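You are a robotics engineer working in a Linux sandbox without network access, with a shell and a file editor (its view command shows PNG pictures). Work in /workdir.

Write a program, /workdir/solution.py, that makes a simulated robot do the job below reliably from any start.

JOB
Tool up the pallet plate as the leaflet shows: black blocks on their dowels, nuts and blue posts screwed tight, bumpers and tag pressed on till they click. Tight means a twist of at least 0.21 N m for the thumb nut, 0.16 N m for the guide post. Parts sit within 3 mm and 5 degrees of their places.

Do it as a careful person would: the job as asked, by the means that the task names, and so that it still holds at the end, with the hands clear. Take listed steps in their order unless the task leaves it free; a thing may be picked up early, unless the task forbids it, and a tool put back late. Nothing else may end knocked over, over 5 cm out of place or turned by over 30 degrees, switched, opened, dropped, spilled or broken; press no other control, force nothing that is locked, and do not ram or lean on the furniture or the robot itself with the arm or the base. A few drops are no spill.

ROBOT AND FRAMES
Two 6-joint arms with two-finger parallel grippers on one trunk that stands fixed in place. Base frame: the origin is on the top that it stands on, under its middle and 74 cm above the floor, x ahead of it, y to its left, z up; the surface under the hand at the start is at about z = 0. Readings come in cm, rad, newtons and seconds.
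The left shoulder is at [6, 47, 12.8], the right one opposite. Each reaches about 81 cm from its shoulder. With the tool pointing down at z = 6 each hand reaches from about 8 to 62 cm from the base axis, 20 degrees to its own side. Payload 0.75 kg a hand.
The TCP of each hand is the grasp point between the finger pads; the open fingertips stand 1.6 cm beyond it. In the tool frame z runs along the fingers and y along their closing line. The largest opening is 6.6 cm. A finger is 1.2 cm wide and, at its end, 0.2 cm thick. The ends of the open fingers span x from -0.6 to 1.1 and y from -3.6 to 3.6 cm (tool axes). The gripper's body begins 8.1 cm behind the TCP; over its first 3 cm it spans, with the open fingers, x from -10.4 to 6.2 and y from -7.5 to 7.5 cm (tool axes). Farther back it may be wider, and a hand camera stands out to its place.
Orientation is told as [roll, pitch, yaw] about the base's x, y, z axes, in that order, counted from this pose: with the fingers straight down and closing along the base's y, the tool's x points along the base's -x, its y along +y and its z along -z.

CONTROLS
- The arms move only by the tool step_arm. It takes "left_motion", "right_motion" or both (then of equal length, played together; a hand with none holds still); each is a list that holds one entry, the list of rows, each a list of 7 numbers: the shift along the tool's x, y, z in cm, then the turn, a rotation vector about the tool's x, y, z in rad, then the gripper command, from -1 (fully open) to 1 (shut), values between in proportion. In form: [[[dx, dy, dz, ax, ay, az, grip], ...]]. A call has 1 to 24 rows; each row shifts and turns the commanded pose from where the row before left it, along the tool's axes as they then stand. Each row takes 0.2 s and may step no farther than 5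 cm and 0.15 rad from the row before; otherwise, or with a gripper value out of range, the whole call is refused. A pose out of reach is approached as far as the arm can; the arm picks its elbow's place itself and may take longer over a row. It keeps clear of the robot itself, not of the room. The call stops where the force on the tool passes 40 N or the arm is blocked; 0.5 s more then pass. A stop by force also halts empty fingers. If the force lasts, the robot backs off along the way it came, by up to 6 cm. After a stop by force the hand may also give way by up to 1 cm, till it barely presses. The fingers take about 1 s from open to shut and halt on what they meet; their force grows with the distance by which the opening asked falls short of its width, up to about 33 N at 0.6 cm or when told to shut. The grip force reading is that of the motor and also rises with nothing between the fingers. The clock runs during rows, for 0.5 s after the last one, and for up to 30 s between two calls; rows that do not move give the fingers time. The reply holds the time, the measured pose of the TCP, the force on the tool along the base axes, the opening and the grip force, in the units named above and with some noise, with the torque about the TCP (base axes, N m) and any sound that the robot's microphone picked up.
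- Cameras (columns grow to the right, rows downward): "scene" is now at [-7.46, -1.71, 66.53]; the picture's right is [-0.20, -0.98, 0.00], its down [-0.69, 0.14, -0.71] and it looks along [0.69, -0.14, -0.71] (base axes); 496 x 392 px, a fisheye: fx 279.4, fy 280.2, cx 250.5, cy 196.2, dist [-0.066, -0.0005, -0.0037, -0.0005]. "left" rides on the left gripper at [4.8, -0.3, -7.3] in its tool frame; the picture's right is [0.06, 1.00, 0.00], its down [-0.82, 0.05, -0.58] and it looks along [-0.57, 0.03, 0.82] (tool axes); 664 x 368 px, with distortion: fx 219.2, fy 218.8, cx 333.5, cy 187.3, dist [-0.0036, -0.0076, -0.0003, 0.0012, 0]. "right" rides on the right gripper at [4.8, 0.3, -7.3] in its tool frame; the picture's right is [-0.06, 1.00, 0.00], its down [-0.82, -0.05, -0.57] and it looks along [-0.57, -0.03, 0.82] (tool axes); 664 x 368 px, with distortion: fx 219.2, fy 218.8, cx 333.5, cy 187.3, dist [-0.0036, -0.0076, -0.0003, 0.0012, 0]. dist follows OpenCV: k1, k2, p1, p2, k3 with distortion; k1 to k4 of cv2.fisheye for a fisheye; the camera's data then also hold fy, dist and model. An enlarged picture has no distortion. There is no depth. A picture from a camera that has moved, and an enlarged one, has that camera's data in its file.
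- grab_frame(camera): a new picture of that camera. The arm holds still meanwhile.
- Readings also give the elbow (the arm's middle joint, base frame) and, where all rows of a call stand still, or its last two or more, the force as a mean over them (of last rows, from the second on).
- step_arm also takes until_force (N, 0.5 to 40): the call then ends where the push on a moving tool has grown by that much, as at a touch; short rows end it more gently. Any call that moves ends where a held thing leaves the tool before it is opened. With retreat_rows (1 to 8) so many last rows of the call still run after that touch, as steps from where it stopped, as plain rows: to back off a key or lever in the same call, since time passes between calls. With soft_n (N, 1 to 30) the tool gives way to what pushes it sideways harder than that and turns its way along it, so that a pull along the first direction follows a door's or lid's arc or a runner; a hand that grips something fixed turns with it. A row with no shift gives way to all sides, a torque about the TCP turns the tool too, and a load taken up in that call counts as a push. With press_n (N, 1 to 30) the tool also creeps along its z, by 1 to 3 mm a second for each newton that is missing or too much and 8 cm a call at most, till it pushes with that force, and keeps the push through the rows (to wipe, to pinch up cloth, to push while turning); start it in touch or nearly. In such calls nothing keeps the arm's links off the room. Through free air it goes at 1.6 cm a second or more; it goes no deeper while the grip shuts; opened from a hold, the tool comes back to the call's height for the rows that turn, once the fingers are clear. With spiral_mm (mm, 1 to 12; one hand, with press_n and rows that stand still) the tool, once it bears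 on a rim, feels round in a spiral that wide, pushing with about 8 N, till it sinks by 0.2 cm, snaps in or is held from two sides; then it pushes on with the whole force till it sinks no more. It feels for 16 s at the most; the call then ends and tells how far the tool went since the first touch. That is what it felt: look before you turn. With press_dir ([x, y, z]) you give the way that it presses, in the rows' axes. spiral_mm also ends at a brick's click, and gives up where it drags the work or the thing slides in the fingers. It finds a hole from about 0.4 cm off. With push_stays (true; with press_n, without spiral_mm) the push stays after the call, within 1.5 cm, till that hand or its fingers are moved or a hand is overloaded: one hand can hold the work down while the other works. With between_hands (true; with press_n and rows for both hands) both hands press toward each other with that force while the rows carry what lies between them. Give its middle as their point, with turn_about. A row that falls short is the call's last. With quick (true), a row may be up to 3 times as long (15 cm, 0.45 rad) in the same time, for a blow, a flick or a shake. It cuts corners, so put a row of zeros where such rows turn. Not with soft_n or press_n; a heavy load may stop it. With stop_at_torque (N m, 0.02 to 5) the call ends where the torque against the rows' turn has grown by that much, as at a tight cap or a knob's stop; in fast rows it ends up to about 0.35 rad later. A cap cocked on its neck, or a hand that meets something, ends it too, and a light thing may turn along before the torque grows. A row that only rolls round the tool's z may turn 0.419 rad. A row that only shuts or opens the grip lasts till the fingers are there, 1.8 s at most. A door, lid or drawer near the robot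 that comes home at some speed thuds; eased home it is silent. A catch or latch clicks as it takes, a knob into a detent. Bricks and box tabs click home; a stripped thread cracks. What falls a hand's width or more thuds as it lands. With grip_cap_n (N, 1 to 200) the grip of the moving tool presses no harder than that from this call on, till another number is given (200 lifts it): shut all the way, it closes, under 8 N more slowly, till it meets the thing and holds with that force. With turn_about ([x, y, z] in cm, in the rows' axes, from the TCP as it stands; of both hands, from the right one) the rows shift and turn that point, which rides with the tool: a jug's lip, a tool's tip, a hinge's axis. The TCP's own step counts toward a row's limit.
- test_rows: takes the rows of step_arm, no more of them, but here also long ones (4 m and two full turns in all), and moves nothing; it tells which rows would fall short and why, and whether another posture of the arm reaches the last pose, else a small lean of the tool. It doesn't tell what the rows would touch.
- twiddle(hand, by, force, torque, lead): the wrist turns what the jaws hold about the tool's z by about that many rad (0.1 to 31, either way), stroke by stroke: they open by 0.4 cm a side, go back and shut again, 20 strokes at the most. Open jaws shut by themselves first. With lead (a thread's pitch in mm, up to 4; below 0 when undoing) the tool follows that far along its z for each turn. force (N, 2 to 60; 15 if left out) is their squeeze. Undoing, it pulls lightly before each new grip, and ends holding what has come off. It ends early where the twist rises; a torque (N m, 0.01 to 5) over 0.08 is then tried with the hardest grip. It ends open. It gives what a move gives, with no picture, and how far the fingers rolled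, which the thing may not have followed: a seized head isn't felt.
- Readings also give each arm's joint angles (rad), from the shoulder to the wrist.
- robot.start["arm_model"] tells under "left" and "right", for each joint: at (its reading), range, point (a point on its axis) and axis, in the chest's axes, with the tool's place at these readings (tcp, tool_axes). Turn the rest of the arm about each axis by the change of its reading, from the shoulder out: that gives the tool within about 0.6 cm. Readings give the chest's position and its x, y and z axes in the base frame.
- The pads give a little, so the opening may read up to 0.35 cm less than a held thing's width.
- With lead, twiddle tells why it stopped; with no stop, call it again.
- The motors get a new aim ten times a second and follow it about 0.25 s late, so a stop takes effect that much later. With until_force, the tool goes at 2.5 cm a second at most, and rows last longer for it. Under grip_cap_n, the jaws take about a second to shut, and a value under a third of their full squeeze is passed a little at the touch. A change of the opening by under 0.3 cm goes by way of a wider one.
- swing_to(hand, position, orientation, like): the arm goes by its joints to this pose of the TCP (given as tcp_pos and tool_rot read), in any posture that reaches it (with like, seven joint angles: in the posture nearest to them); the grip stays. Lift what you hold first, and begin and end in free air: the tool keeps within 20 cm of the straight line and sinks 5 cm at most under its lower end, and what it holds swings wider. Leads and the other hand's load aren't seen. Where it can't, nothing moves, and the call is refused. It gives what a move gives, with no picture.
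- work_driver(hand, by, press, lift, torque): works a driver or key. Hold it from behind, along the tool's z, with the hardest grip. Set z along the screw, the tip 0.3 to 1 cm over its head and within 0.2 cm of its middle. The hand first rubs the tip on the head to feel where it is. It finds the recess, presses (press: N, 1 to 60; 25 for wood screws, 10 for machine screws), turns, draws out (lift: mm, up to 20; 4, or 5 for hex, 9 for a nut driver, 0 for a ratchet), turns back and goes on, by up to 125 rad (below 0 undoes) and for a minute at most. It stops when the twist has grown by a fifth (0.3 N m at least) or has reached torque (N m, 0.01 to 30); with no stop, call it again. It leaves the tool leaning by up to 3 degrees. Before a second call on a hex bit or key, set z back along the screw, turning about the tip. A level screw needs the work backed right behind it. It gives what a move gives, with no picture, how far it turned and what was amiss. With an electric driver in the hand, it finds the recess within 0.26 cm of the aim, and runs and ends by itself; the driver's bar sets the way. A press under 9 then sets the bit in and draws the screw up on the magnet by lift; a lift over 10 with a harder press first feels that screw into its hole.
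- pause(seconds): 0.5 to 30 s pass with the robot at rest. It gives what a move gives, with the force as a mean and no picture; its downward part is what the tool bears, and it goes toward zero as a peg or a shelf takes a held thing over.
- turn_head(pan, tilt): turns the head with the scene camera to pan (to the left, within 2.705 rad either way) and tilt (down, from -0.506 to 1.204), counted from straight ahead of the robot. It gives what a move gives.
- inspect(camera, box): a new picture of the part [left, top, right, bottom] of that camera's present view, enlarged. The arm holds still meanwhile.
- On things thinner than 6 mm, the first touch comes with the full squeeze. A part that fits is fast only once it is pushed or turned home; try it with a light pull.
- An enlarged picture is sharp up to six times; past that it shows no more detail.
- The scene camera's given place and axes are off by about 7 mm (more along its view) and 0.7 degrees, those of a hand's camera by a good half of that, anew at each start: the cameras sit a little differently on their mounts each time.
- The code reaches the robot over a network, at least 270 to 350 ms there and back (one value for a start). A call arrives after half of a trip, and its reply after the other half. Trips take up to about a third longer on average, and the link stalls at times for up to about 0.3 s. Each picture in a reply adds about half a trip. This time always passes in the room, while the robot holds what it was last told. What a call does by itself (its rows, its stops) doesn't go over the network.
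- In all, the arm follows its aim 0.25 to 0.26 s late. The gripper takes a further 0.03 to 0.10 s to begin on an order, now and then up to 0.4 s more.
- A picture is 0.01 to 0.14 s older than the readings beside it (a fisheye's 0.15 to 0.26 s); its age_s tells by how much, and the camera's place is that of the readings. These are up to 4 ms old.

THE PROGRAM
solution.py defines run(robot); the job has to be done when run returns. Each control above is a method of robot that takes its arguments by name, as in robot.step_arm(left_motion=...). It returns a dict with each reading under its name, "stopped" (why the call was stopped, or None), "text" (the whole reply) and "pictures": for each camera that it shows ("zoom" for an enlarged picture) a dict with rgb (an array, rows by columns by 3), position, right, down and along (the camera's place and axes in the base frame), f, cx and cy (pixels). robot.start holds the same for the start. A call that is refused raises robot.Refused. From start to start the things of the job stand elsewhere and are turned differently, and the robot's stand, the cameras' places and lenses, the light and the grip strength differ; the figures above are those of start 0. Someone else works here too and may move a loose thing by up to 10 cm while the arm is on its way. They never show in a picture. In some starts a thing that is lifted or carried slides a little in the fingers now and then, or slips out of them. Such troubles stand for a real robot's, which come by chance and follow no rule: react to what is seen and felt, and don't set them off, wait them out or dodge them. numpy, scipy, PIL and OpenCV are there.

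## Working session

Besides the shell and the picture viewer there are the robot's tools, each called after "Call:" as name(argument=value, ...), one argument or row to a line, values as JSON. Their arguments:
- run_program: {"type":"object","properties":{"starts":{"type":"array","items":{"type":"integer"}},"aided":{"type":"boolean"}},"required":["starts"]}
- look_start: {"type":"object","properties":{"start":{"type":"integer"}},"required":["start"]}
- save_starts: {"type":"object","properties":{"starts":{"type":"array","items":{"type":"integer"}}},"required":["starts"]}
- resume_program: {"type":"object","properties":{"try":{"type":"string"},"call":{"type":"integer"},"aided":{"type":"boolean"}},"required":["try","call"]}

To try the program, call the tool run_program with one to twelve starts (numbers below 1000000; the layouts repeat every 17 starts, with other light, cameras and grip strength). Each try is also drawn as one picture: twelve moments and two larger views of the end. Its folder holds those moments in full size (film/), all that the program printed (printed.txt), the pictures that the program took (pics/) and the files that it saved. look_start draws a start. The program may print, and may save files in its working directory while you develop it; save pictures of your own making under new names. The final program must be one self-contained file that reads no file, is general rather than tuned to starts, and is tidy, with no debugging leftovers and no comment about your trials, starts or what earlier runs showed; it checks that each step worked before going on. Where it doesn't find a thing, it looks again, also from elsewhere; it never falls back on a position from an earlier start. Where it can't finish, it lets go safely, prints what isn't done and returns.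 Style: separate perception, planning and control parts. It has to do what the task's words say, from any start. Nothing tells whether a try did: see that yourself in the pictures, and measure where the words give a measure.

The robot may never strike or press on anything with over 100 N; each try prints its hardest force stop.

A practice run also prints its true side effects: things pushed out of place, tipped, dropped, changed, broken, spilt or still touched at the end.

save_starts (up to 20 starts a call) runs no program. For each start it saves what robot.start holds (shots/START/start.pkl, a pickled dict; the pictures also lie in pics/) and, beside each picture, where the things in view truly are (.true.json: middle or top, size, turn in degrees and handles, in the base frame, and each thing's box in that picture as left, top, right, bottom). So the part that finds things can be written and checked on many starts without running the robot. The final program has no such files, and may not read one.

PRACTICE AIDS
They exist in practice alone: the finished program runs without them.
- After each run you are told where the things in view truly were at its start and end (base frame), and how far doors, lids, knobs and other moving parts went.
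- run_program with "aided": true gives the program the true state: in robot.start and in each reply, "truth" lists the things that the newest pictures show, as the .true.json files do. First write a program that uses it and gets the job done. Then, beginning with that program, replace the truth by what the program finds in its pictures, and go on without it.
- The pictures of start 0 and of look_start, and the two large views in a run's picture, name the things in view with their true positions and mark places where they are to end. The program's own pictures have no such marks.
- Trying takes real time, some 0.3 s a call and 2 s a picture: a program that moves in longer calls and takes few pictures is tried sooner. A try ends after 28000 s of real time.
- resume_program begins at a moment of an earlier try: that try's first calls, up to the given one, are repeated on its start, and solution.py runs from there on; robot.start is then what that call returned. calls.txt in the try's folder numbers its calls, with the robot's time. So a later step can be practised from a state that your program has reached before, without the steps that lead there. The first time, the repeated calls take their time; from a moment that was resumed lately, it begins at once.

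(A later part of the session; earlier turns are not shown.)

```bash
cd /workdir; cat dev/src/50_kin.py dev/src/52_calib.py dev/src/55_plan.py dev/src/70_arm.py
```

```text
# ======================================================================================
# Planning: the arm's kinematics
# ======================================================================================

class Chain:
    """The six joints of one arm, from the model that the robot tells."""

    JOINTS = [0, 1, 3, 4, 5, 6]
    STRAIGHTEST = 0.5

    def __init__(self, model, chest):
        self.at = np.array(model["at"])[self.JOINTS]
        self.range = np.array(model["range"])[self.JOINTS]
        self.points = apply(chest, model["point"])[self.JOINTS]
        self.axes = unit(np.array(model["axis"])[self.JOINTS] @ chest[:3, :3].T)
        tool = pose_of(model["tcp"], Rotation.from_matrix(np.transpose(model["tool_axes"])).as_rotvec())
        self.tool = chest @ tool
        self.shoulder = self.points[1]
        self.handedness = np.where([1, 0, 0, 1, 0, 1], np.sign(self.axes[0, 2]), 1)

    def frames(self, joints):
        """The tool's pose, and each joint's point and axis."""
        motion = np.eye(4)
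        points, axes = np.empty((6, 3)), np.empty((6, 3))
        for k, angle in enumerate(joints - self.at):
            points[k], axes[k] = apply(motion, self.points[k]), motion[:3, :3] @ self.axes[k]
            turn = pose_of(turn=self.axes[k] * angle)
            turn[:3, 3] = self.points[k] - turn[:3, :3] @ self.points[k]
            motion = motion @ turn
        return motion @ self.tool, points, axes

    def forward(self, joints):
        return self.frames(joints)[0]

    def jacobian(self, joints):
        tool, points, axes = self.frames(joints)
        return np.c_[np.cross(axes, tool[:3, 3] - points), axes].T

    def solve(self, pose, joints):
        """The joint angles near `joints` that reach the pose, or None."""
        weights = np.array([1, 1, 1, 20, 20, 20])
        for _ in range(25):
            tool, points, axes = self.frames(joints)
            error = np.r_[pose[:3, 3] - tool[:3, 3], twist_of(pose @ inverse(tool))[3:]] * weights
            if np.abs(error).max() < 2e-3:
                return joints
            rates = np.c_[np.cross(axes, tool[:3, 3] - points), axes] * weights
            step = np.linalg.solve(rates @ rates.T + 0.05 * np.eye(6), rates @ error)
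            joints = joints + step / max(1, np.abs(step).max() / 0.5)
        return None

    def leverage(self, joints):
        """Gravity's pull on shoulder and elbow, 1 at a middling reach."""
        points = self.frames(joints)[1]
        elbow, wrist = (np.linalg.norm(points[k, :2] - points[1, :2]) for k in (2, 4))
        return np.array([(wrist + 0.6 * elbow) / 54, (wrist - elbow) / 30])


class Calibration:
    """Where an arm's tool and camera truly are, given its joint readings.

    The unknowns are six joint offsets, the camera's seat on its mount, the shift of the arm's foot
    against the frame that the plate anchors, and the flex of shoulder and elbow under gravity."""

    SPREAD = np.r_[0.015, 0.008, 0.008, 0.045, 0.025, 0.045, [0.35] * 3, [0.006] * 3,
                   0.7, 0.7, 0.15, 0.002, 0.002, 0.002, 0.012, 0.012]

    def __init__(self, chain, mount):
        self.chain = chain
        self.told_mount = mount
        self.values = np.zeros(len(self.SPREAD))
        self.sightings = []
        self.seat = None

    @property
    def mount(self):
        return self.told_mount @ from_twist(self.values[6:12])

    @property
    def foot(self):
        return from_twist(self.values[12:18])

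    def offsets(self, joints):
        return self.values[:6] + np.r_[0, self.values[18:] * (self.chain.leverage(joints) - 1), 0, 0, 0]

    def tool(self, joints):
        return self.foot @ self.chain.forward(joints + self.offsets(joints))

    def joints(self, tool, near):
        """The readings at which the tool truly has this pose, or None."""
        true = self.chain.solve(inverse(self.foot) @ tool, near + self.values[:6])
        return None if true is None else true - self.offsets(true)

    def add_sighting(self, joints, camera, information):
        """The camera was seen to have this pose at these readings."""
        floor = np.diag([0.03] * 3 + [0.0015] * 3) ** 2
        covariance = 0.5 * np.linalg.inv(information + 1e-2 * np.eye(6)) + floor
        self.sightings.append((joints, camera, np.linalg.inv(np.linalg.cholesky(covariance))))

    def refit(self):
        """Fits the unknowns and returns each sighting's misfit in standard deviations."""
        def misfits(values):
            self.values = values
            rows = [weight @ twist_of(inverse(self.tool(joints) @ self.mount) @ camera)
                    for joints, camera, weight in self.sightings]
            seat = [] if self.seat is None else (self.mount[:3, 3] - self.seat) / 0.05
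            return np.r_[np.ravel(rows), seat, values / self.SPREAD]

        best = least_squares(misfits, self.values, x_scale=self.SPREAD, loss="soft_l1", f_scale=2, ftol=1e-4)
        return np.linalg.norm(misfits(best.x)[:6 * len(self.sightings)].reshape(-1, 6), axis=1)


# ======================================================================================
# Planning: grips and ways that keep clear of everything
# ======================================================================================

OPEN = 6.6

# Boxes in the tool's frame, as (x, y, z) from and to. A finger's y counts from its pad.
FINGER_BOXES = np.array([[(-0.4, 0, 0.6), (1.1, 0.6, 1.6)], [(-0.7, 0, -0.5), (1.3, 1.05, 0.6)],
                         [(-1.2, 0, -2.0), (1.7, 1.7, -0.5)], [(-1.7, 0, -3.5), (2.1, 2.4, -2.0)],
                         [(-2.5, 0, -8.1), (2.9, 2.7, -3.5)]])
BODY_BOXES = np.array([[(-3.6, -7.5, -14), (3.6, 7.5, -8.1)], [(-10.4, -3.2, -16), (0, 3.2, -8.1)],
                       [(3, -1.8, -14), (6.6, 1.8, -5.8)], [(-4.5, -4.5, -28), (4.5, 4.5, -8.1)]])
BODY_BOUND = np.array([[(-10.4, -7.5, -16), (6.6, 7.5, -8.1)]])


def grip_for(opening):
    return float(np.clip(1 - 2 * opening / OPEN, -1, 1))


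def gripper_boxes(opening):
    left = FINGER_BOXES + (0, opening / 2, 0)
    return np.concatenate([left, np.sort(left * (1, -1, 1), axis=1), BODY_BOXES])


def gap(points, pose, boxes):
    """How near the points come to boxes that have this pose; below zero where they enter one."""
    local = apply(inverse(pose), points)
    local = local[np.all((local > boxes[:, 0].min(axis=0) - 4) & (local < boxes[:, 1].max(axis=0) + 4), axis=1)]
    outside = np.maximum(boxes[:, 0] - local[:, None], local[:, None] - boxes[:, 1])
    distances = np.linalg.norm(np.maximum(outside, 0), axis=2) + np.minimum(outside.max(axis=2), 0)
    return distances.min(initial=4.0)


class Planner:
    """Plans for one arm among given obstacles."""

    MARGIN = 1.8

    def __init__(self, calibration, obstacles):
        self.calibration = calibration
        self.obstacles = obstacles

    def posture(self, tool):
        """The joint angles, elbow up and well inside their ranges, that reach a pose; or None."""
        chain = self.calibration.chain
        out = tool[:2, 3] - chain.shoulder[:2]
        bearing = np.arctan2(out[1], out[0])
        roll = wrap(yaw_of(tool @ TOOL_DOWN) - bearing)
        joints = self.calibration.joints(tool, np.array([bearing, 0.3, 1.5, 0, 1.3, -roll]) * chain.handedness)
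        if joints is None or np.any(joints < chain.range[:, 0] + 0.1) or np.any(joints > chain.range[:, 1] - 0.1):
            return None
        return joints if joints[2] > chain.STRAIGHTEST else None

    def room(self, tool, opening, rise=0.0):
        """The gripper's least clearance at a pose and on its way up from there; a little more
        where the whole outline of its body is clear too."""
        boxes = gripper_boxes(opening)
        least = min(gap(self.obstacles, raised(tool, height), boxes) for height in np.arange(0, rise + 0.1, 2.0))
        return min(least, 2.0) + 0.15 * np.clip(gap(self.obstacles, tool, BODY_BOUND), -2, 1) * (least > 0.5)

    def free_height(self, tool, opening, load):
        """How far a tool has to be raised to pass safely with its load, a shape and its pose."""
        boxes = gripper_boxes(opening)
        for height in np.arange(0, 30):
            pose = raised(tool, height)
            clear = gap(self.obstacles, pose, boxes) > self.MARGIN and apply(pose, (0, 0, 1.6))[2] > 1.2
            if clear and load is not None:
                shape, grasp = load
                bounds = np.array([[shape.hull.min(axis=0), shape.hull.max(axis=0)]])
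                clear = gap(self.obstacles, pose @ grasp, bounds) > self.MARGIN - 0.5
            if clear:
                break
        return height

    def way(self, start, goal, opening, load=None):
        """Tool poses from one posture to another, lifted over what lies between."""
        ends = [self.calibration.tool(joints) for joints in (start, goal)]
        count = int(max(np.linalg.norm(ends[1][:2, 3] - ends[0][:2, 3]) / 1.8, np.abs(goal - start).max() / 0.12)) + 2
        poses = [self.calibration.tool(joints) for joints in np.linspace(start, goal, count)]
        poses = [raised(pose, level - pose[2, 3])
                 for pose, level in zip(poses, np.linspace(ends[0][2, 3], ends[1][2, 3], count))]
        levels = np.array([pose[2, 3] + self.free_height(pose, opening, load) for pose in poses])
        apart = np.abs(np.arange(count) - np.arange(count)[:, None])
        levels = np.max(levels - 1.2 * np.maximum(apart - 1, 0), axis=1)
        return [ends[0]] + [raised(pose, level - pose[2, 3]) for pose, level in zip(poses, levels)] + [ends[1]]


def paced(poses, pace):
    """Poses along a way, one to a row: at most `pace` cm apart, and gentler at both ends."""
    steps = [twist_of(inverse(first) @ second) for first, second in zip(poses, poses[1:])]
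    marks = np.cumsum([0] + [max(np.linalg.norm(step[:3]) / pace, np.linalg.norm(step[3:]) / 0.125, 1e-6)
                             for step in steps])
    rows = int(marks[-1] + 0.9) + 2
    speeds = np.minimum(np.minimum(np.arange(rows) + 1, rows - np.arange(rows)) / 3, 1)
    reached = np.interp(np.cumsum(speeds) / speeds.sum() * marks[-1], marks, np.arange(len(marks)))
    legs = np.minimum(reached.astype(int), len(steps) - 1)
    return [poses[leg] @ from_twist(steps[leg] * (where - leg)) for leg, where in zip(legs, reached)]


def grip_of(handling, hold, yaw, lean=0.0):
    """The tool's pose in the frame of a part that it holds, turned and leaning about its closing line."""
    about_pads = pose_of((-handling.aside, 0, 0.8)) @ pose_of(turn=(0, lean, 0)) @ pose_of((0, 0, -0.8))
    return upright(0, 0, hold, yaw) @ TOOL_DOWN @ about_pads


def turns(period, count=24):
    """The turns about its axis that leave a part as good as it was."""
    return np.arange(0, 2 * np.pi - 1e-6, period or 2 * np.pi / count)


def outlook(tool, points):
    """About what share of these points the hand's camera sees past the fingers, the near ones counting most."""
    x, y, _ = apply(inverse(tool), points).T
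    weights = 1 / (1 + (x * x + y * y) / 100)
    return weights @ ((x < 6.5) & (x > 0.5 - 0.35 * np.abs(y)) & (np.abs(y) < 16)) / weights.sum()


# ======================================================================================
# Control: one arm
# ======================================================================================

class Setback(Exception):
    """A step did not work out; it may be tried anew."""


def read_tool(reply, hand):
    turn = Rotation.from_euler("xyz", reply[hand + "_tool_rot"]).as_rotvec()
    return pose_of(reply[hand + "_tcp_pos"], turn) @ TOOL_DOWN


def zoom_box(pixels, size, least):
    """The part of a picture that holds these pixels and is at least so wide."""
    low, high = pixels.min(axis=0), pixels.max(axis=0)
    half = np.minimum(np.maximum((high - low) / 2, least / 2 * size / size[0]), size / 2)
    middle = np.clip((low + high) / 2, half, size - half)
    return [int(round(value)) for value in (*(middle - half), *(middle + half))]


class Arm:
    """Moves a tool to true poses. A joint sags and sticks short of its aim, so each aim is set
    beyond the goal by the joint's friction band and against its sag. What error is left is
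    trimmed out from the readings. The `add_` methods gather rows, and `run` plays them."""

    BAND = np.array([4.5, 10.0, 8.0, 1.5, 1.5, 5.0]) * 1e-3
    SAG = np.array([0.017, 0.009])

    def __init__(self, robot, hand):
        self.robot, self.hand = robot, hand
        start = robot.start
        chest = pose_of(start["chest position"])
        chest[:3, :3] = Rotation.from_matrix(np.transpose(start["chest axes"])).as_matrix()
        self.chain = Chain(start["arm_model"][hand], chest)
        self.side = np.sign(self.chain.shoulder[1])
        self.lens = View(start["pictures"][hand])
        self.calibration = Calibration(self.chain, inverse(read_tool(start, hand)) @ self.lens.read)
        self.grip = -1.0
        self.rows = []
        self.reply = self.joints = None
        self.aim = self.goal = self.heading = self.trim = self.anchored = None
        self.note(start)
        self.lose_aim()

    @property
    def tool(self):
        return self.calibration.tool(self.joints)

    @property
    def wanted(self):
        return self.calibration.tool(self.goal)

    @property
    def opening(self):
        return self.reply[self.hand + "_width"]

    @property
    def twist(self):
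        """The torque with which the wrist turns clockwise, seen from above, with its own friction."""
        return self.reply[self.hand + "_ft_torque"][2]

    @property
    def roll(self):
        """The wrist's turn about the tool's z from the middle of its range."""
        return self.goal[5] * self.chain.handedness[5]

    def note(self, reply):
        self.reply = reply
        told = np.array(reply[self.hand + "_joint angles"])[Chain.JOINTS]
        solved = self.chain.solve(read_tool(reply, self.hand), told)
        self.joints = told if solved is None else solved
        return reply

    def command(self, goal):
        sag = np.r_[0, self.SAG * self.chain.leverage(goal), 0, 0, 0]
        return self.chain.forward(goal - sag + self.BAND * self.heading + self.trim)

    def lose_aim(self):
        """A call that is stopped leaves an aim that holds the tool about where it is."""
        self.goal, self.heading, self.trim = self.joints, np.zeros(6), np.zeros(6)
        self.aim, self.anchored = self.command(self.joints), False

    def swing(self, goal):
        """Goes through free air by the joints, which also tells the aim anew."""
        self.heading, self.trim = np.clip((goal - self.joints) / 0.01, -1, 1), np.zeros(6)
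        aim = self.command(goal)
        turn = Rotation.from_matrix((aim @ TOOL_DOWN)[:3, :3]).as_euler("xyz")
        self.note(self.robot.swing_to(hand=self.hand, position=aim[:3, 3].tolist(), orientation=turn.tolist(),
                                      like=np.insert(goal, 2, 0).tolist()))
        self.aim, self.goal, self.anchored = aim, goal, True

    def add_step(self, step):
        self.rows.append([*map(float, step), self.grip])
        self.aim = self.aim @ from_twist(step)

    def add_aim(self, aim):
        start = self.aim
        step = twist_of(inverse(start) @ aim)
        pieces = int(max(np.linalg.norm(step[:3]) / 4.9, np.linalg.norm(step[3:]) / 0.148)) + 1
        for k in range(1, pieces + 1):
            self.add_step(twist_of(inverse(self.aim) @ start @ from_twist(step * k / pieces)))

    def add_path(self, path, lead_on=True):
        """One row for each of these true poses. With `lead_on` the aims make up for the friction."""
        goals = [self.goal]
        for pose in path:
            goals.append(self.calibration.joints(pose, goals[-1]))
            if goals[-1] is None:
                raise Setback("a pose is out of reach")
        for goal in goals[1:]:
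            self.heading = np.clip(self.heading + (goal - self.goal) / 1.5e-3, -1, 1) * lead_on
            self.goal = goal
            self.add_aim(self.command(goal))

    def add_roll(self, angle, pace=0.41):
        rows = int(abs(angle) / pace) + 1
        for _ in range(rows):
            self.add_step(np.r_[0, 0, 0, 0, 0, angle / rows])
        self.goal = self.goal + np.r_[0, 0, 0, 0, 0, angle] * self.chain.handedness

    def add_opening(self, opening):
        self.grip = grip_for(opening)
        self.add_step(np.zeros(6))

    def run(self, **options):
        """Plays the gathered rows, in as many calls as it takes, till one is stopped."""
        rows, self.rows = self.rows, []
        for first in range(0, len(rows), 24):
            reply = self.note(self.robot.step_arm(**{self.hand + "_motion": [rows[first:first + 24]]}, **options))
            if reply["stopped"] or "press_n" in options:
                self.lose_aim()
                break
        return self.reply

    def follow(self, path, **options):
        self.add_path(path)
        return self.run(**options)

    def go(self, *poses, pace=1.5):
        """Moves through free air, straight from pose to pose."""
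        reply = self.follow(paced([self.wanted, *poses], pace))
        if reply["stopped"]:
            raise Setback("the arm was stopped: " + reply["stopped"])

    def set_opening(self, opening):
        self.add_opening(opening)
        return self.run()

    def miss(self, point):
        """How far a point that rides with the tool is from where it should be."""
        return apply(self.tool, point) - apply(self.wanted, point)

    def wrist_turn(self, point, shift):
        """The turn of the wrist's joints, which hardly stick, that shifts a point of the tool sideways."""
        rates = self.chain.jacobian(self.joints)
        sweep = (rates[:3] + np.cross(rates[3:].T, self.tool[:3, :3] @ point).T)[:2, 3:5]
        return np.r_[0, 0, 0, np.linalg.solve(sweep.T @ sweep + 4 * np.eye(2), sweep.T @ shift), 0]

    def correct(self, point):
        """Has the next aims make up for the present miss: sideways with the wrist, in height with the arm."""
        miss = self.miss(point)
        self.trim -= self.wrist_turn(point, miss[:2])
        self.trim -= np.linalg.lstsq(self.chain.jacobian(self.joints), np.r_[0, 0, miss[2], 0, 0, 0], rcond=None)[0]

    def settle(self, goal, point, within):
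        """Comes down to a pose in steps, with a point of the tool kept as near to its line as wanted."""
        self.go(raised(goal, 0.7), pace=1.2)
        for height in (0.35, 0.15, 0):
            print('      settle', (self.miss(point) * 10).round(1), end='')  # dbg
            self.correct(point)
            if np.linalg.norm(self.miss(point)[:2]) < within or not height:
                self.follow([raised(goal, height), goal])
                return
            self.follow([raised(goal, height + 0.1), raised(goal, height)])

    def stir(self, point, radii):
        """Circles a point of the tool, by the wrist alone, at these radii, and brings it back."""
        centre = self.trim
        angles = np.arange(len(radii)) * 0.75
        for shift in [*(radii * np.array([np.cos(angles), np.sin(angles)])).T, np.zeros(2)]:
            self.trim = centre + self.wrist_turn(point, shift)
            self.add_aim(self.command(self.goal))
        return self.run()

    def press(self, force, search=0):
        """Pushes straight down; with `search` it feels round for a hole, so many mm wide."""
        more = {"spiral_mm": search} if search else {}
        for _ in range(3):
            self.add_step(np.zeros(6))
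        return self.run(press_n=force, press_dir=(-self.aim[2, :3]).tolist(), **more)

    def look(self, box=None, points=None, least=100):
        """An enlarged picture of this part of the hand camera's view, or of these points."""
        if box is None:
            self.lens.pose = self.tool @ self.calibration.mount
            box = zoom_box(self.lens.project(points), self.lens.size, least)
        view = View(self.robot.inspect(camera=self.hand, box=box)["pictures"]["zoom"])
        joints = self.chain.solve(view.read @ inverse(self.calibration.told_mount), self.joints)
        self.joints = self.joints if joints is None else joints
        view.pose = self.tool @ self.calibration.mount
        for piece in Fingers(self.opening).pieces():
            outline = np.clip(view.project(apply(self.tool, piece)), -4000, 4000)
            cv2.fillConvexPoly(view.blind, cv2.convexHull(np.round(outline).astype(np.int32)), 1)
        view.blind = cv2.dilate(view.blind, np.ones((5, 5), np.uint8))
        return view
```

```bash
cd /workdir; cat dev/src/80_job.py dev/harness.py dev/aid.py dev/e7.py dev/mk.sh dev/util.py dev/tr.py
```

```text
def tool_at(x, y, z, yaw):
    return upright(x, y, z, yaw) @ TOOL_DOWN


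def calibrate(arm, plate):
    side = arm.side
    calibration = arm.calibration
    stations = [(-3, 9, 17, 0), (-2, 13, 17, -90), (-2, 5, 11, 50), (-1, 4, 10, -50), (-9, 17, 17, -40)]
    for number, (x, y, z, yaw) in enumerate(stations):
        goal = plate @ tool_at(x, side * y, z - PLATE_TOP, side * np.radians(yaw))
        arm.swing(calibration.joints(goal, arm.joints))
        if calibration.seat is None:
            view = arm.look([215, 85, 455, 215])
            view.pose, view.blind = calibration.mount, np.zeros_like(view.blind)
            seat, score = find_fingers(view, arm.opening)
            if score > 0.7:
                calibration.seat = seat
                calibration.refit()
            print("fingers", seat, score)  # dbg
        view = arm.look([60, 0, 604, 300])
        spread = np.r_[[0.9] * 3, [0.05] * 3] * (1, 0.4, 0.25, 0.2, 0.2)[number]
        fit = find_plate(view, plate, spread, view.pose, 60 if number == 0 else 25)
        calibration.add_sighting(arm.joints, plate @ inverse(fit.pose) @ view.pose, fit.information)
        misfit = calibration.refit()
    print(arm.hand, misfit, calibration.values)  # dbg


class Hand:
    """An arm at work in the world: it fetches parts and fits them."""

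    ROLL_END = 2.85
    LEAD = 0.125

    def __init__(self, arm, world):
        self.arm, self.world = arm, world
        self.part = self.grasp = None

    def planner(self, without=None):
        return Planner(self.arm.calibration, self.world.obstacles(without or self.part))

    @property
    def held(self):
        """The pose of the part in the hand."""
        return self.arm.tool @ self.grasp

    def holding_at(self, pose):
        """The tool's pose that gives the held part this one."""
        return pose @ inverse(self.grasp)

    def travel(self, goal, opening=None):
        arm, planner = self.arm, self.planner()
        posture = planner.posture(goal)
        if posture is None:
            raise Setback("a pose is out of reach")
        if not arm.anchored:
            arm.swing(arm.joints)
        load = self.part and (self.part.shape, self.grasp)
        way = planner.way(arm.goal, posture, max(arm.opening, opening or 0), load)
        if opening:
            arm.grip = grip_for(opening)
        arm.trim[:] = 0
        arm.go(*way[1:], pace=3.0)

    def grips(self, part):
        """The ways to take a part, best first, each with its worth."""
        planner, handling = self.planner(part), part.handling
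        opening = min(handling.width + 2.0, OPEN)
        options = []
        for (rank, hold), yaw in itertools.product(enumerate(handling.holds), turns(min(handling.period, np.pi))):
            grip = grip_of(handling, hold, yaw)
            posture = planner.posture(part.pose @ grip)
            if posture is not None:
                options.append((planner.room(part.pose @ grip, opening, 6) - 0.1 * abs(posture[5]) - 0.3 * rank, grip))
        return sorted(options, key=lambda option: -option[0])

    def seatings(self, part, grip, seat):
        planner, handling = self.planner(part), part.handling
        options = []
        for turn in turns(handling.period):
            pose = seat @ upright(0, 0, 0, turn)
            tool = pose @ grip
            posture = planner.posture(raised(tool, handling.entry + 2))
            if posture is not None:
                facing = 1.5 * outlook(tool, apply(self.world.plate, [piece.middle for piece in PLATE.solids + PLATE.marks]))
                roll = posture[5] * planner.calibration.chain.handedness[5]
                ease = 0.1 * abs(roll) + (0.5 * max(roll - 0.5, 0) if handling.fastening == "screw" else 0)
                options.append((planner.room(tool, handling.width + 1, 6) - ease + facing, pose))
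        if handling.fastening == "screw" and options:
            if min(planner.room(seat @ upright(0, 0, 0, turn) @ grip, handling.width + 0.8) for turn in turns(0)) < 0.1:
                return []
        return sorted(options, key=lambda option: -option[0])

    def take(self, part, grip):
        arm, handling = self.arm, part.handling
        hover = max(part.shape.height - grip[2, 3] + 4.5, 3.0)
        self.travel(raised(part.pose @ grip, hover), min(handling.width + 2.0, OPEN))
        view = arm.look(points=np.vstack([apply(part.pose, part.shape.hull) + step
                                          for step in ((1.5, 1.5, 0), (-1.5, -1.5, 0), (1.5, -1.5, 0), (-1.5, 1.5, 0))]))
        fit = find_standing(view, part, self.world.others(part), 1.5)
        show('take ' + part.kind, view, fit, part.shape, part.pose)  # dbg
        if fit.score < 0.35:
            raise Setback("not found")
        part.pose = upright(*fit.pose[:3, 3], yaw_of(fit.pose))
        tool = part.pose @ grip
        arm.go(raised(tool, hover - 1.5))
        arm.settle(tool, np.array([0, 0, 0.8]), 0.15)
        arm.set_opening(0)
        print('   width', arm.opening, 'miss', arm.miss(np.zeros(3)) * 10)  # dbg
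        self.part, self.grasp = part, inverse(arm.tool) @ part.pose
        self.grasp[1, 3] = 0
        arm.go(raised(tool, 2.5), pace=1.0)
        self.check_hold()

    def check_hold(self, also=None):
        arm, part = self.arm, self.part
        if arm.opening < part.handling.width - 0.5:
            raise Setback("the part has left the fingers")
        points = apply(self.held, part.shape.hull)
        view = arm.look(points=points if also is None else np.vstack([points, also]), least=170)
        part.pose = self.held
        fit = find_held(view, part, arm.tool, [])
        show('held ' + part.kind, view, fit, part.shape, part.pose)  # dbg
        part.pose = fit.pose
        self.grasp = inverse(arm.tool) @ fit.pose
        print('   grasp', self.grasp[:3, 3], np.degrees(self.grasp[:2, 2]).round(1), arm.opening)  # dbg
        return view

    def sight(self, seat):
        """Looks at the seat from beside it, with the part out of the way. Returns it as seen from there."""
        arm, part, world, planner = self.arm, self.part, self.world, self.planner()
        over = self.holding_at(raised(seat, part.handling.entry + 2.0))
        aside = part.handling.width / 2 + 2.0
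        steps = [(-2.0, aside), (-2.0, -aside)] if part.handling.period else [(-aside, 0), (-2.0, aside), (-2.0, -aside)]
        stands = [shifted(over, np.r_[over[:2, :2] @ step, 0]) for step in steps] + [over]
        stands = [raised(stand, planner.free_height(stand, arm.opening, (part.shape, self.grasp))) for stand in stands]
        stands = [stand for stand in stands if planner.posture(stand) is not None]
        if not stands:
            raise Setback("the seat is out of reach")
        self.travel(min(stands[:-1] or stands, key=lambda stand: round(stand[2, 3] - over[2, 3])))
        self.check_hold()
        targets, pose = world.targets(part.shape, seat)
        others = [(part.shape, self.held)]
        close = arm.look(points=apply(pose, targets.hull), least=150)
        wide = arm.look([90, 0, 574, 270])
        fit = find_assembly([wide, close], world, seat[:3, 3], others)
        show('plate', wide, fit, world.assembly(), world.plate, seat, others)  # dbg
        seat, pose = (fit.pose @ inverse(world.plate) @ it for it in (seat, pose))
        fit = fit_shape([close], targets, pose, np.r_[0.15, 0.15, 0.02, 1e-4, 1e-4, 0.003], seat,
                        others + world.others(part), close.focal / 70)
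        show('target', close, fit, targets, pose, seat, others + world.others(part))  # dbg
        if fit.score > 0.4:
            seat = fit.pose @ inverse(pose) @ seat
        return upright(*seat[:3, 3], yaw_of(seat))

    def offset(self, seat):
        """Where the held part's foot is, counted from its seat."""
        return self.held[:3, 3] - seat[:3, 3]

    def lower(self, seat, height, pace=0.2):
        """Lowers the part gently. Tells whether it got there, or was held up on the way."""
        arm = self.arm
        while True:
            start = arm.wanted
            left = (start @ self.grasp)[2, 3] - seat[2, 3] - height
            step = min(left, 2 * pace)
            arm.follow([raised(start, -step / 2), raised(start, -step)])
            lag = arm.miss(self.grasp[:3, 3])[2]
            print('    lowered', (self.offset(seat) * 10).round(1), 'lag %.1f' % (lag * 10), arm.reply[arm.hand + '_contact_force'])  # dbg
            if lag > 0.2 or left < 2 * pace:
                return lag <= 0.2

    def roll_back(self, seat):
        """Takes a new grip on a screwed part, with the wrist turned all the way back."""
        arm, handling = self.arm, self.part.handling
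        foot = upright(*seat[:2, 3], self.held[2, 3])
        hold = min(handling.holds, key=lambda hold: abs(hold - self.grasp[2, 3]))
        arm.add_opening(handling.width + 0.8)
        arm.trim[:5] -= 0.5 * (arm.joints - arm.goal)[:5]
        arm.add_path([foot @ grip_of(handling, hold, yaw_of(arm.wanted @ TOOL_DOWN))], lead_on=False)
        arm.add_roll(-self.ROLL_END - arm.roll)
        arm.add_opening(0)
        arm.run()
        self.grasp = inverse(arm.tool) @ foot

    def release(self):
        arm, part = self.arm, self.part
        arm.set_opening(min(part.handling.width + 1.2, OPEN))
        self.part = None
        arm.go(raised(arm.wanted, part.shape.height - self.grasp[2, 3] + 5.0))
# dev-only helpers appended for experiments
import pickle, time as _time
np.set_printoptions(precision=3, suppress=True, linewidth=200)
import builtins,traceback
def print(*a,**k):
    with open('log.txt','a') as f: builtins.print(*a,file=f,**k)
def brief(t):
    for a,b in (('; the commanded pose is now the measured one','; RESET'),(' tool went since the first touch',' went'),('it sank and bears again, or is held from two sides','SANK'),(' (left hand)',''),(' (right hand)','')): t=t.replace(a,b)
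    return t
class Rec:
    """Logs every call."""
    def __init__(s, robot, verbose=True):
        s._r=robot; s.start=robot.start; s.Refused=robot.Refused; s.n=0; s.verbose=verbose; s.truth={}; s.f=open('calls.pkl','wb')
        s._dump(('start',{},robot.start))
    def _dump(s,x):
        name,kw,r=x
        r=dict(r); r['pictures']={k:{a:(b if a!='rgb' else cv2.imencode('.png',b)[1]) for a,b in p.items()} for k,p in r.get('pictures',{}).items()}
        pickle.dump((name,kw,r),s.f); s.f.flush()
    def __getattr__(s,name):
        def call(**kw):
            try: r=getattr(s._r,name)(**kw)
            except s.Refused as e: s._dump((name,kw,{'refused':str(e)})); print('   REFUSED',name,e); raise
            s.t=r.get('t',getattr(s,'t',0)); s.n+=1; s._dump((name,kw,r)); s.last=r
            known=('t:','left_','right_','chest','head','left joints','right joints','taken')
            extra=[l for l in r['text'].split('\n') if not l.startswith(known+('stops so far',)) and 'an f, cx' not in l]
            if s.verbose and (extra or r['stopped']): print('   [%d %s t=%s]'%(s.n,name,r.get('t')),r['stopped'] if not extra else '',brief(' | '.join(extra)))
            return r
        return call
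_n=[0]
def show(name,view,fit,shape,guess,at=None,others=()):
    _n[0]+=1
    at=guess if at is None else at
    d=twist_of(pose_of(-at[:3,3])@fit.pose@inverse(guess)@pose_of(at[:3,3]))
    print('  #%d %s score %.2f n %d moved'%(_n[0],name,fit.score,fit.count),(d[:3]*10).round(1),np.degrees(d[3:]).round(1))
    img=np.ascontiguousarray(view.rgb[:,:,::-1]); e=Edges(view,shape,fit.pose,others,2)
    if len(e.points):
        for (x,y),s in zip(np.round(e.pixels).astype(int),e.match(fit.pose,0.8)[2]): img[y,x]=(0,255,0) if s>0.3 else (0,0,255)
    cv2.putText(img,'%d %s %.2f'%(_n[0],name,fit.score),(4,16),0,0.55,(0,255,255),1,cv2.LINE_AA)
    cv2.imwrite('fit%03d.jpg'%_n[0],img,[1,92])
    with open('views.pkl','ab') as f: pickle.dump(dict(name=name,rgb=cv2.imencode('.png',view.rgb)[1],f=view.focal,centre=view.centre,pose=view.pose,blind=cv2.imencode('.png',view.blind)[1],fit=fit.pose,guess=guess,score=fit.score),f)
KINDS={'long nest bar':'long bar','short nest bar':'short bar','locating pin':'pin','low stop block':'low block','tall rest block':'tall block','thumb nut':'nut','guide post':'post','corner bumper':'bumper','data tag':'tag'}
def truth_list(r):
    t=r.get('truth') or []
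    return t['things'] if isinstance(t,dict) else t
def scene_plate(robot):
    robot.turn_head(pan=0,tilt=1.0)
    v=View(robot.inspect(camera='scene',box=[140,86,360,306])['pictures']['zoom'])
    P0=upright(30,0,1.2)
    f=find_plate(v,P0,np.array([4,4,1.5,.01,.01,.15]),P0,75)
    along=v.pose[:3,2]; c=f.pose[:3,3]+along*(1.2-f.pose[2,3])/along[2]
    return upright(c[0],c[1],1.2,yaw_of(f.pose))
def park(arm):
    arm.swing(arm.calibration.joints(tool_at(30,arm.side*52,30,0),arm.joints))
def aided_world(robot):
    w=World(); T=list(truth_list(robot.start))
    for pan in (0.65,-0.65):
        robot.turn_head(pan=pan,tilt=1.0); T+=truth_list(robot.grab_frame(camera='scene'))
    P=scene_plate(robot); T+=truth_list(robot.last)
    w.plate=upright(30,round(P[1,3]/5)*5,1.2); print('plate',twist_of(P))
    for t in T:
        p=upright(*t['centre'][:2],t['foot_top_z'][0],np.radians(t['yaw']))
        if any(np.linalg.norm(x.place[:2]-p[:2,3])<0.5 for x in w.parts+w.fixtures): continue
        if t['name'] in KINDS: w.parts.append(Thing(KINDS[t['name']],p@upright(0,0,0,np.pi/2*('bar' in t['name']))))
        elif t['name']=='leaflet': w.fixtures.append(Thing('leaflet',p@upright(0,0,0,np.pi/2)@pose_of((-9.65,0,0),(0,0.47,0))))
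    w.fixtures+=[Thing('plate',raised(w.plate,-1.2)),Thing('arm foot',upright(6,47)),Thing('arm foot',upright(6,-47)),Thing('head pole',upright(-3,0))]
    print(len(w.parts),'parts')
    return w
def true_of(robot,part):
    T=[t for t in truth_list(robot.last) if KINDS.get(t['name'])==part.kind]
    if not T: return None
    t=min(T,key=lambda t:np.linalg.norm(np.array(t['centre'][:2])-part.place[:2])); return t['centre'][:2],t['foot_top_z'],t['yaw'],t['tilt']
def rep(h,seat,s): 
    arm=h.arm; print('   ',s,(h.offset(seat)*10).round(1),'tilt',np.degrees(h.held[:2,2]).round(1),arm.reply[arm.hand+'_contact_force'],arm.opening,arm.robot.t)
def attempt(h,seat,err):
    arm,H=h.arm,h.part.handling; pt=h.grasp[:3,3]
    goal=h.holding_at(shifted(seat,(*err,H.entry+0.35)))
    arm.go(raised(goal,1.2)); arm.settle(goal,pt,0.08); rep(h,seat,'hover')
    deep=H.entry-(0.45 if h.part.kind!='tag' else 0.3)
    if h.lower(seat,deep): return 'direct'
    z=h.offset(seat)[2]
    if z<deep+0.1: return 'direct'
    for radii in (np.linspace(0.08,0.3,20),np.linspace(0.3,0.5,22)):
        arm.stir(pt,radii); rep(h,seat,'stirred')
        if h.offset(seat)[2]<z-0.12 and (h.lower(seat,deep) or h.offset(seat)[2]<deep+0.1): return 'stirred %.1f'%radii[-1]
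    return None
def screw(robot,h,seat):
    arm,part=h.arm,h.part
    for k in range(14):
        z=h.offset(seat)[2]; r0=arm.roll
        arm.add_roll(h.ROLL_END-arm.roll); r=arm.run(stop_at_torque=0.2)
        print('   stroke',k,'turned %.2f'%(arm.roll-r0),'dz %.1f'%((h.offset(seat)[2]-z)*10),'off',(h.offset(seat)*10).round(1),'grasp',h.grasp[:3,3],'T',arm.twist,'F',r[arm.hand+'_contact_force'],arm.opening,robot.t)
        if r['stopped']: break
        h.roll_back(seat)
        if arm.opening<2: return
    h.check_hold(); rep(h,seat,'seen'); print('    truth',true_of(robot,part))
    h.roll_back(seat)
    for k in range(7):
        q=arm.joints[5]; arm.add_roll(0.05 if k<5 else 0.4,0.05); arm.run(); print('    slow: moved %.3f lag %.3f T %.2f'%(arm.joints[5]-q,arm.joints[5]-arm.goal[5],arm.twist),arm.opening)
    h.check_hold(); rep(h,seat,'seen'); print('    truth',true_of(robot,part))
    arm.add_roll(-0.02); arm.run(); print('    T',arm.twist)
def run(robot):
    robot=Rec(robot)
    try: job(robot)
    except Exception: print(traceback.format_exc())
def job(robot):
    arms={h:Arm(robot,h) for h in('left','right')}
    for a in arms.values(): park(a)
    w=aided_world(robot); y=round(w.plate[1,3])
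    left=robot.start['left_tcp_pos'][0]*100%2<1 if y>0 else y==0
    left=y==0 or (y>0 and any(p.kind=='tag' and p.place[0]>52 and p.place[1]>39 for p in w.parts))
    TODO=['long bar','nut','pin'] if left else ['tall block','post']
    arm=arms['left' if left else 'right']; calibrate(arm,w.plate); h=Hand(arm,w); done=[]
    rng=np.random.default_rng(abs(y)+left)
    for kind,seat in STEPS:
        if kind not in TODO or (kind in done and kind!='post'): continue
        seat=w.plate@seat; opts=[]
        for part in w.parts:
            if part.kind!=kind or part.mounted: continue
            G=h.grips(part)
            for hold in part.handling.holds:
                for worth,grip in [g for g in G if abs(g[1][2,3]-hold)<.01][:2]:
                    s=h.seatings(part,grip,seat)
                    if s: opts.append((min(worth,s[0][0])+0.3*(worth+s[0][0]),h,part,grip,s[0][1]))
        print('==',kind,seat[:3,3],len(opts),'t',robot.t)
        if not opts: continue
        worth,h,part,grip,seat=max(opts,key=lambda o:o[0]); H=part.handling; print('   worth',worth,grip[2,3])
        if kind in('pin','nut'):
            for d in ((7,0),(-2,8)):
                T=part.pose@grip; h.travel(shifted(T,np.r_[T[:2,:2]@d,4.0]),6.6); v=arm.look(points=apply(part.pose,part.shape.hull),least=110)
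                show('side',v,find_standing(v,part,w.others(part),1.5),part.shape,part.pose)
        for again in range(3):
            try: h.take(part,grip); break
            except Setback as e: print('   SETBACK',e); h.part=None; arm.set_opening(6.6); part.pose[2,3]=0 if kind!='post' else .8
        if 'bar' in kind:
            v=arm.look(points=apply(part.pose,part.shape.hull))
            fs=[fit_shape([v],part.shape,part.pose@upright(0,0,0,t),np.r_[[.1]*3,[.01]*3],reach=3) for t in (0,np.pi)]
            if fs[1].score>fs[0].score: h.grasp=h.grasp@upright(0,0,0,np.pi)
        errs=[0] if 'bar' in kind or kind in done else [0,.15,.25,.25,.35,0]
        done.append(kind); nominal=seat; n=0
        while n<len(errs)+3:
            seat=h.sight(nominal); an=rng.uniform(0,6.28); err=(errs+[0]*3)[n]*np.array([np.cos(an),np.sin(an)]); n+=1
            res=attempt(h,seat,err); h.check_hold(); rep(h,seat,'RESULT err %s %s'%((err*10).round(1),res))
            if res and n>=len(errs): break
            arm.go(raised(arm.wanted,2.5),pace=0.8)
        if 'bar' in kind: arm.follow([raised(arm.wanted,-d) for d in (.4,.8,1.2)])
        h.lower(seat,-0.3); rep(h,seat,'down')
        if H.fastening=='screw': screw(robot,h,seat)
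        else: h.check_hold(); rep(h,seat,'seen')
        h.release(); part.pose=seat
        v=arm.look(points=apply(part.pose,part.shape.hull),least=250)
        f=fit_shape([v],part.shape,seat,np.r_[[.3]*3,[.02]*3],others=w.others(part),reach=v.focal/40)
        show('placed',v,f,part.shape,seat); print('   truth',true_of(robot,part))
        part.mounted=True; part.pose=nominal
#!/bin/bash
# usage: mk.sh files... -> solution.py = lib + harness + files
cd /workdir; python3 dev/build.py; cat dev/lib.py dev/harness.py "$@" > solution.py; python3 -m py_compile solution.py
import pickle,numpy as np,cv2,sys,glob
sys.path.insert(0,'/workdir/dev')
from mont import mont
np.set_printoptions(precision=3,suppress=True,linewidth=170)
def bgr(p): return np.ascontiguousarray(p['rgb'][:,:,::-1])
def load(run): return pickle.load(open(f'/workdir/runs/{run}/log.pkl','rb'))
def draw(view,shape,pose,img=None,scale=2,color=(0,255,0),others=(),crop=None):
    import lib
    if img is None: img=cv2.resize(np.ascontiguousarray(view.rgb[:,:,::-1]),None,fx=scale,fy=scale,interpolation=cv2.INTER_CUBIC)
    e=lib.Edges(view,shape,pose,others,2)
    a=e.match(pose,0.8)[2] if len(e.points) else []
    for p,s in zip(e.pixels,a):
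        x,y=np.round((p+0.5)*scale-0.5).astype(int)
        c=color if s>0.3 else (0,0,255)
        if scale>=3: cv2.circle(img,(int(x),int(y)),1,c,-1)
        else: img[y,x]=c
    return img
def calls(run):
    out=[]
    with open(f'/workdir/runs/{run}/calls.pkl','rb') as f:
        while True:
            try: out.append(pickle.load(f))
            except EOFError: break
            except Exception: break
    return out
def pic(c,key=None):
    r=c[2] if isinstance(c,tuple) else c
    p=dict(r['pictures'][key or list(r['pictures'])[0]]); p['rgb']=cv2.imdecode(p['rgb'],1); return p
def plot(series,size=(330,260),title=''):
    img=np.full((size[1],size[0],3),255,np.uint8)
    allx=np.concatenate([np.asarray(s[0],float) for s in series]); ally=np.concatenate([np.asarray(s[1],float) for s in series])
    x0,x1,y0,y1=allx.min(),allx.max()+1e-9,ally.min(),ally.max()+1e-9
    cols=[(200,0,0),(0,0,220),(0,150,0),(0,140,220),(150,0,150),(100,100,100)]
    def P(x,y): return np.c_[30+(np.asarray(x)-x0)/(x1-x0)*(size[0]-40),size[1]-20-(np.asarray(y)-y0)/(y1-y0)*(size[1]-40)].round().astype(np.int32)
    if y0<0<y1: p=P([x0,x1],[0,0]); cv2.line(img,tuple(map(int,p[0])),tuple(map(int,p[1])),(200,200,200))
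    for k,s in enumerate(series):
        p=P(s[0],s[1])
        if len(s)<3: cv2.polylines(img,[p],False,cols[k%6],1,cv2.LINE_AA)
        for q in p: cv2.circle(img,tuple(map(int,q)),2,cols[k%6],-1)
    for t,o in (('%.3g'%y1,(0,20)),('%.3g'%y0,(0,size[1]-20)),('%.3g'%x0,(30,size[1]-4)),('%.3g'%x1,(size[0]-40,size[1]-4)),(title,(80,12))):
        cv2.putText(img,t,o,0,0.4,(0,0,0),1,cv2.LINE_AA)
    return img
def grid(imgs,cols):
    h=max(i.shape[0] for i in imgs); w=max(i.shape[1] for i in imgs)
    rows=(len(imgs)+cols-1)//cols; out=np.zeros((rows*h,cols*w,3),np.uint8)
    for k,i in enumerate(imgs): out[k//cols*h:k//cols*h+i.shape[0],k%cols*w:k%cols*w+i.shape[1]]=i
    return out
import sys; from util import *
import lib
from lib import *
def trace_calls(run,a,b):
    C=calls(run)
    for k in range(a,min(b+1,len(C))):
        n,kw,r=C[k]
        if n in('inspect','grab_frame'): continue
        h=kw.get('hand') or ('left' if 'left_motion' in kw else 'right')
        s=''
        if n=='step_arm':
            rows=np.array(kw[h+'_motion'][0]); M=np.eye(4)
            for x in rows: M=M@from_twist(x[:6])
            T=read_tool(r,h); tw=twist_of(M)
            s='%2d rows d=%s turn=%.2f g=%.2f %s'%(len(rows),((T@inverse(M))[:3,:3]@tw[:3]*10).round(1),rows[:,5].sum(),rows[-1,6],{a:b for a,b in kw.items() if 'motion' not in a and a!='press_dir'} or '')
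        if 'refused' in r: print(k,n,'refused'); continue
        print(k,n[:5],'t=%.1f'%r['t'],s,'| pos',r[h+'_tcp_pos'],'F',r[h+'_contact_force'],'Tz',r[h+'_ft_torque'][2],'w',r[h+'_width'],r[h+'_grasp_force'],(r['stopped'] or '')[-40:])
if __name__=='__main__': trace_calls(sys.argv[1],int(sys.argv[2]),int(sys.argv[3]))
```

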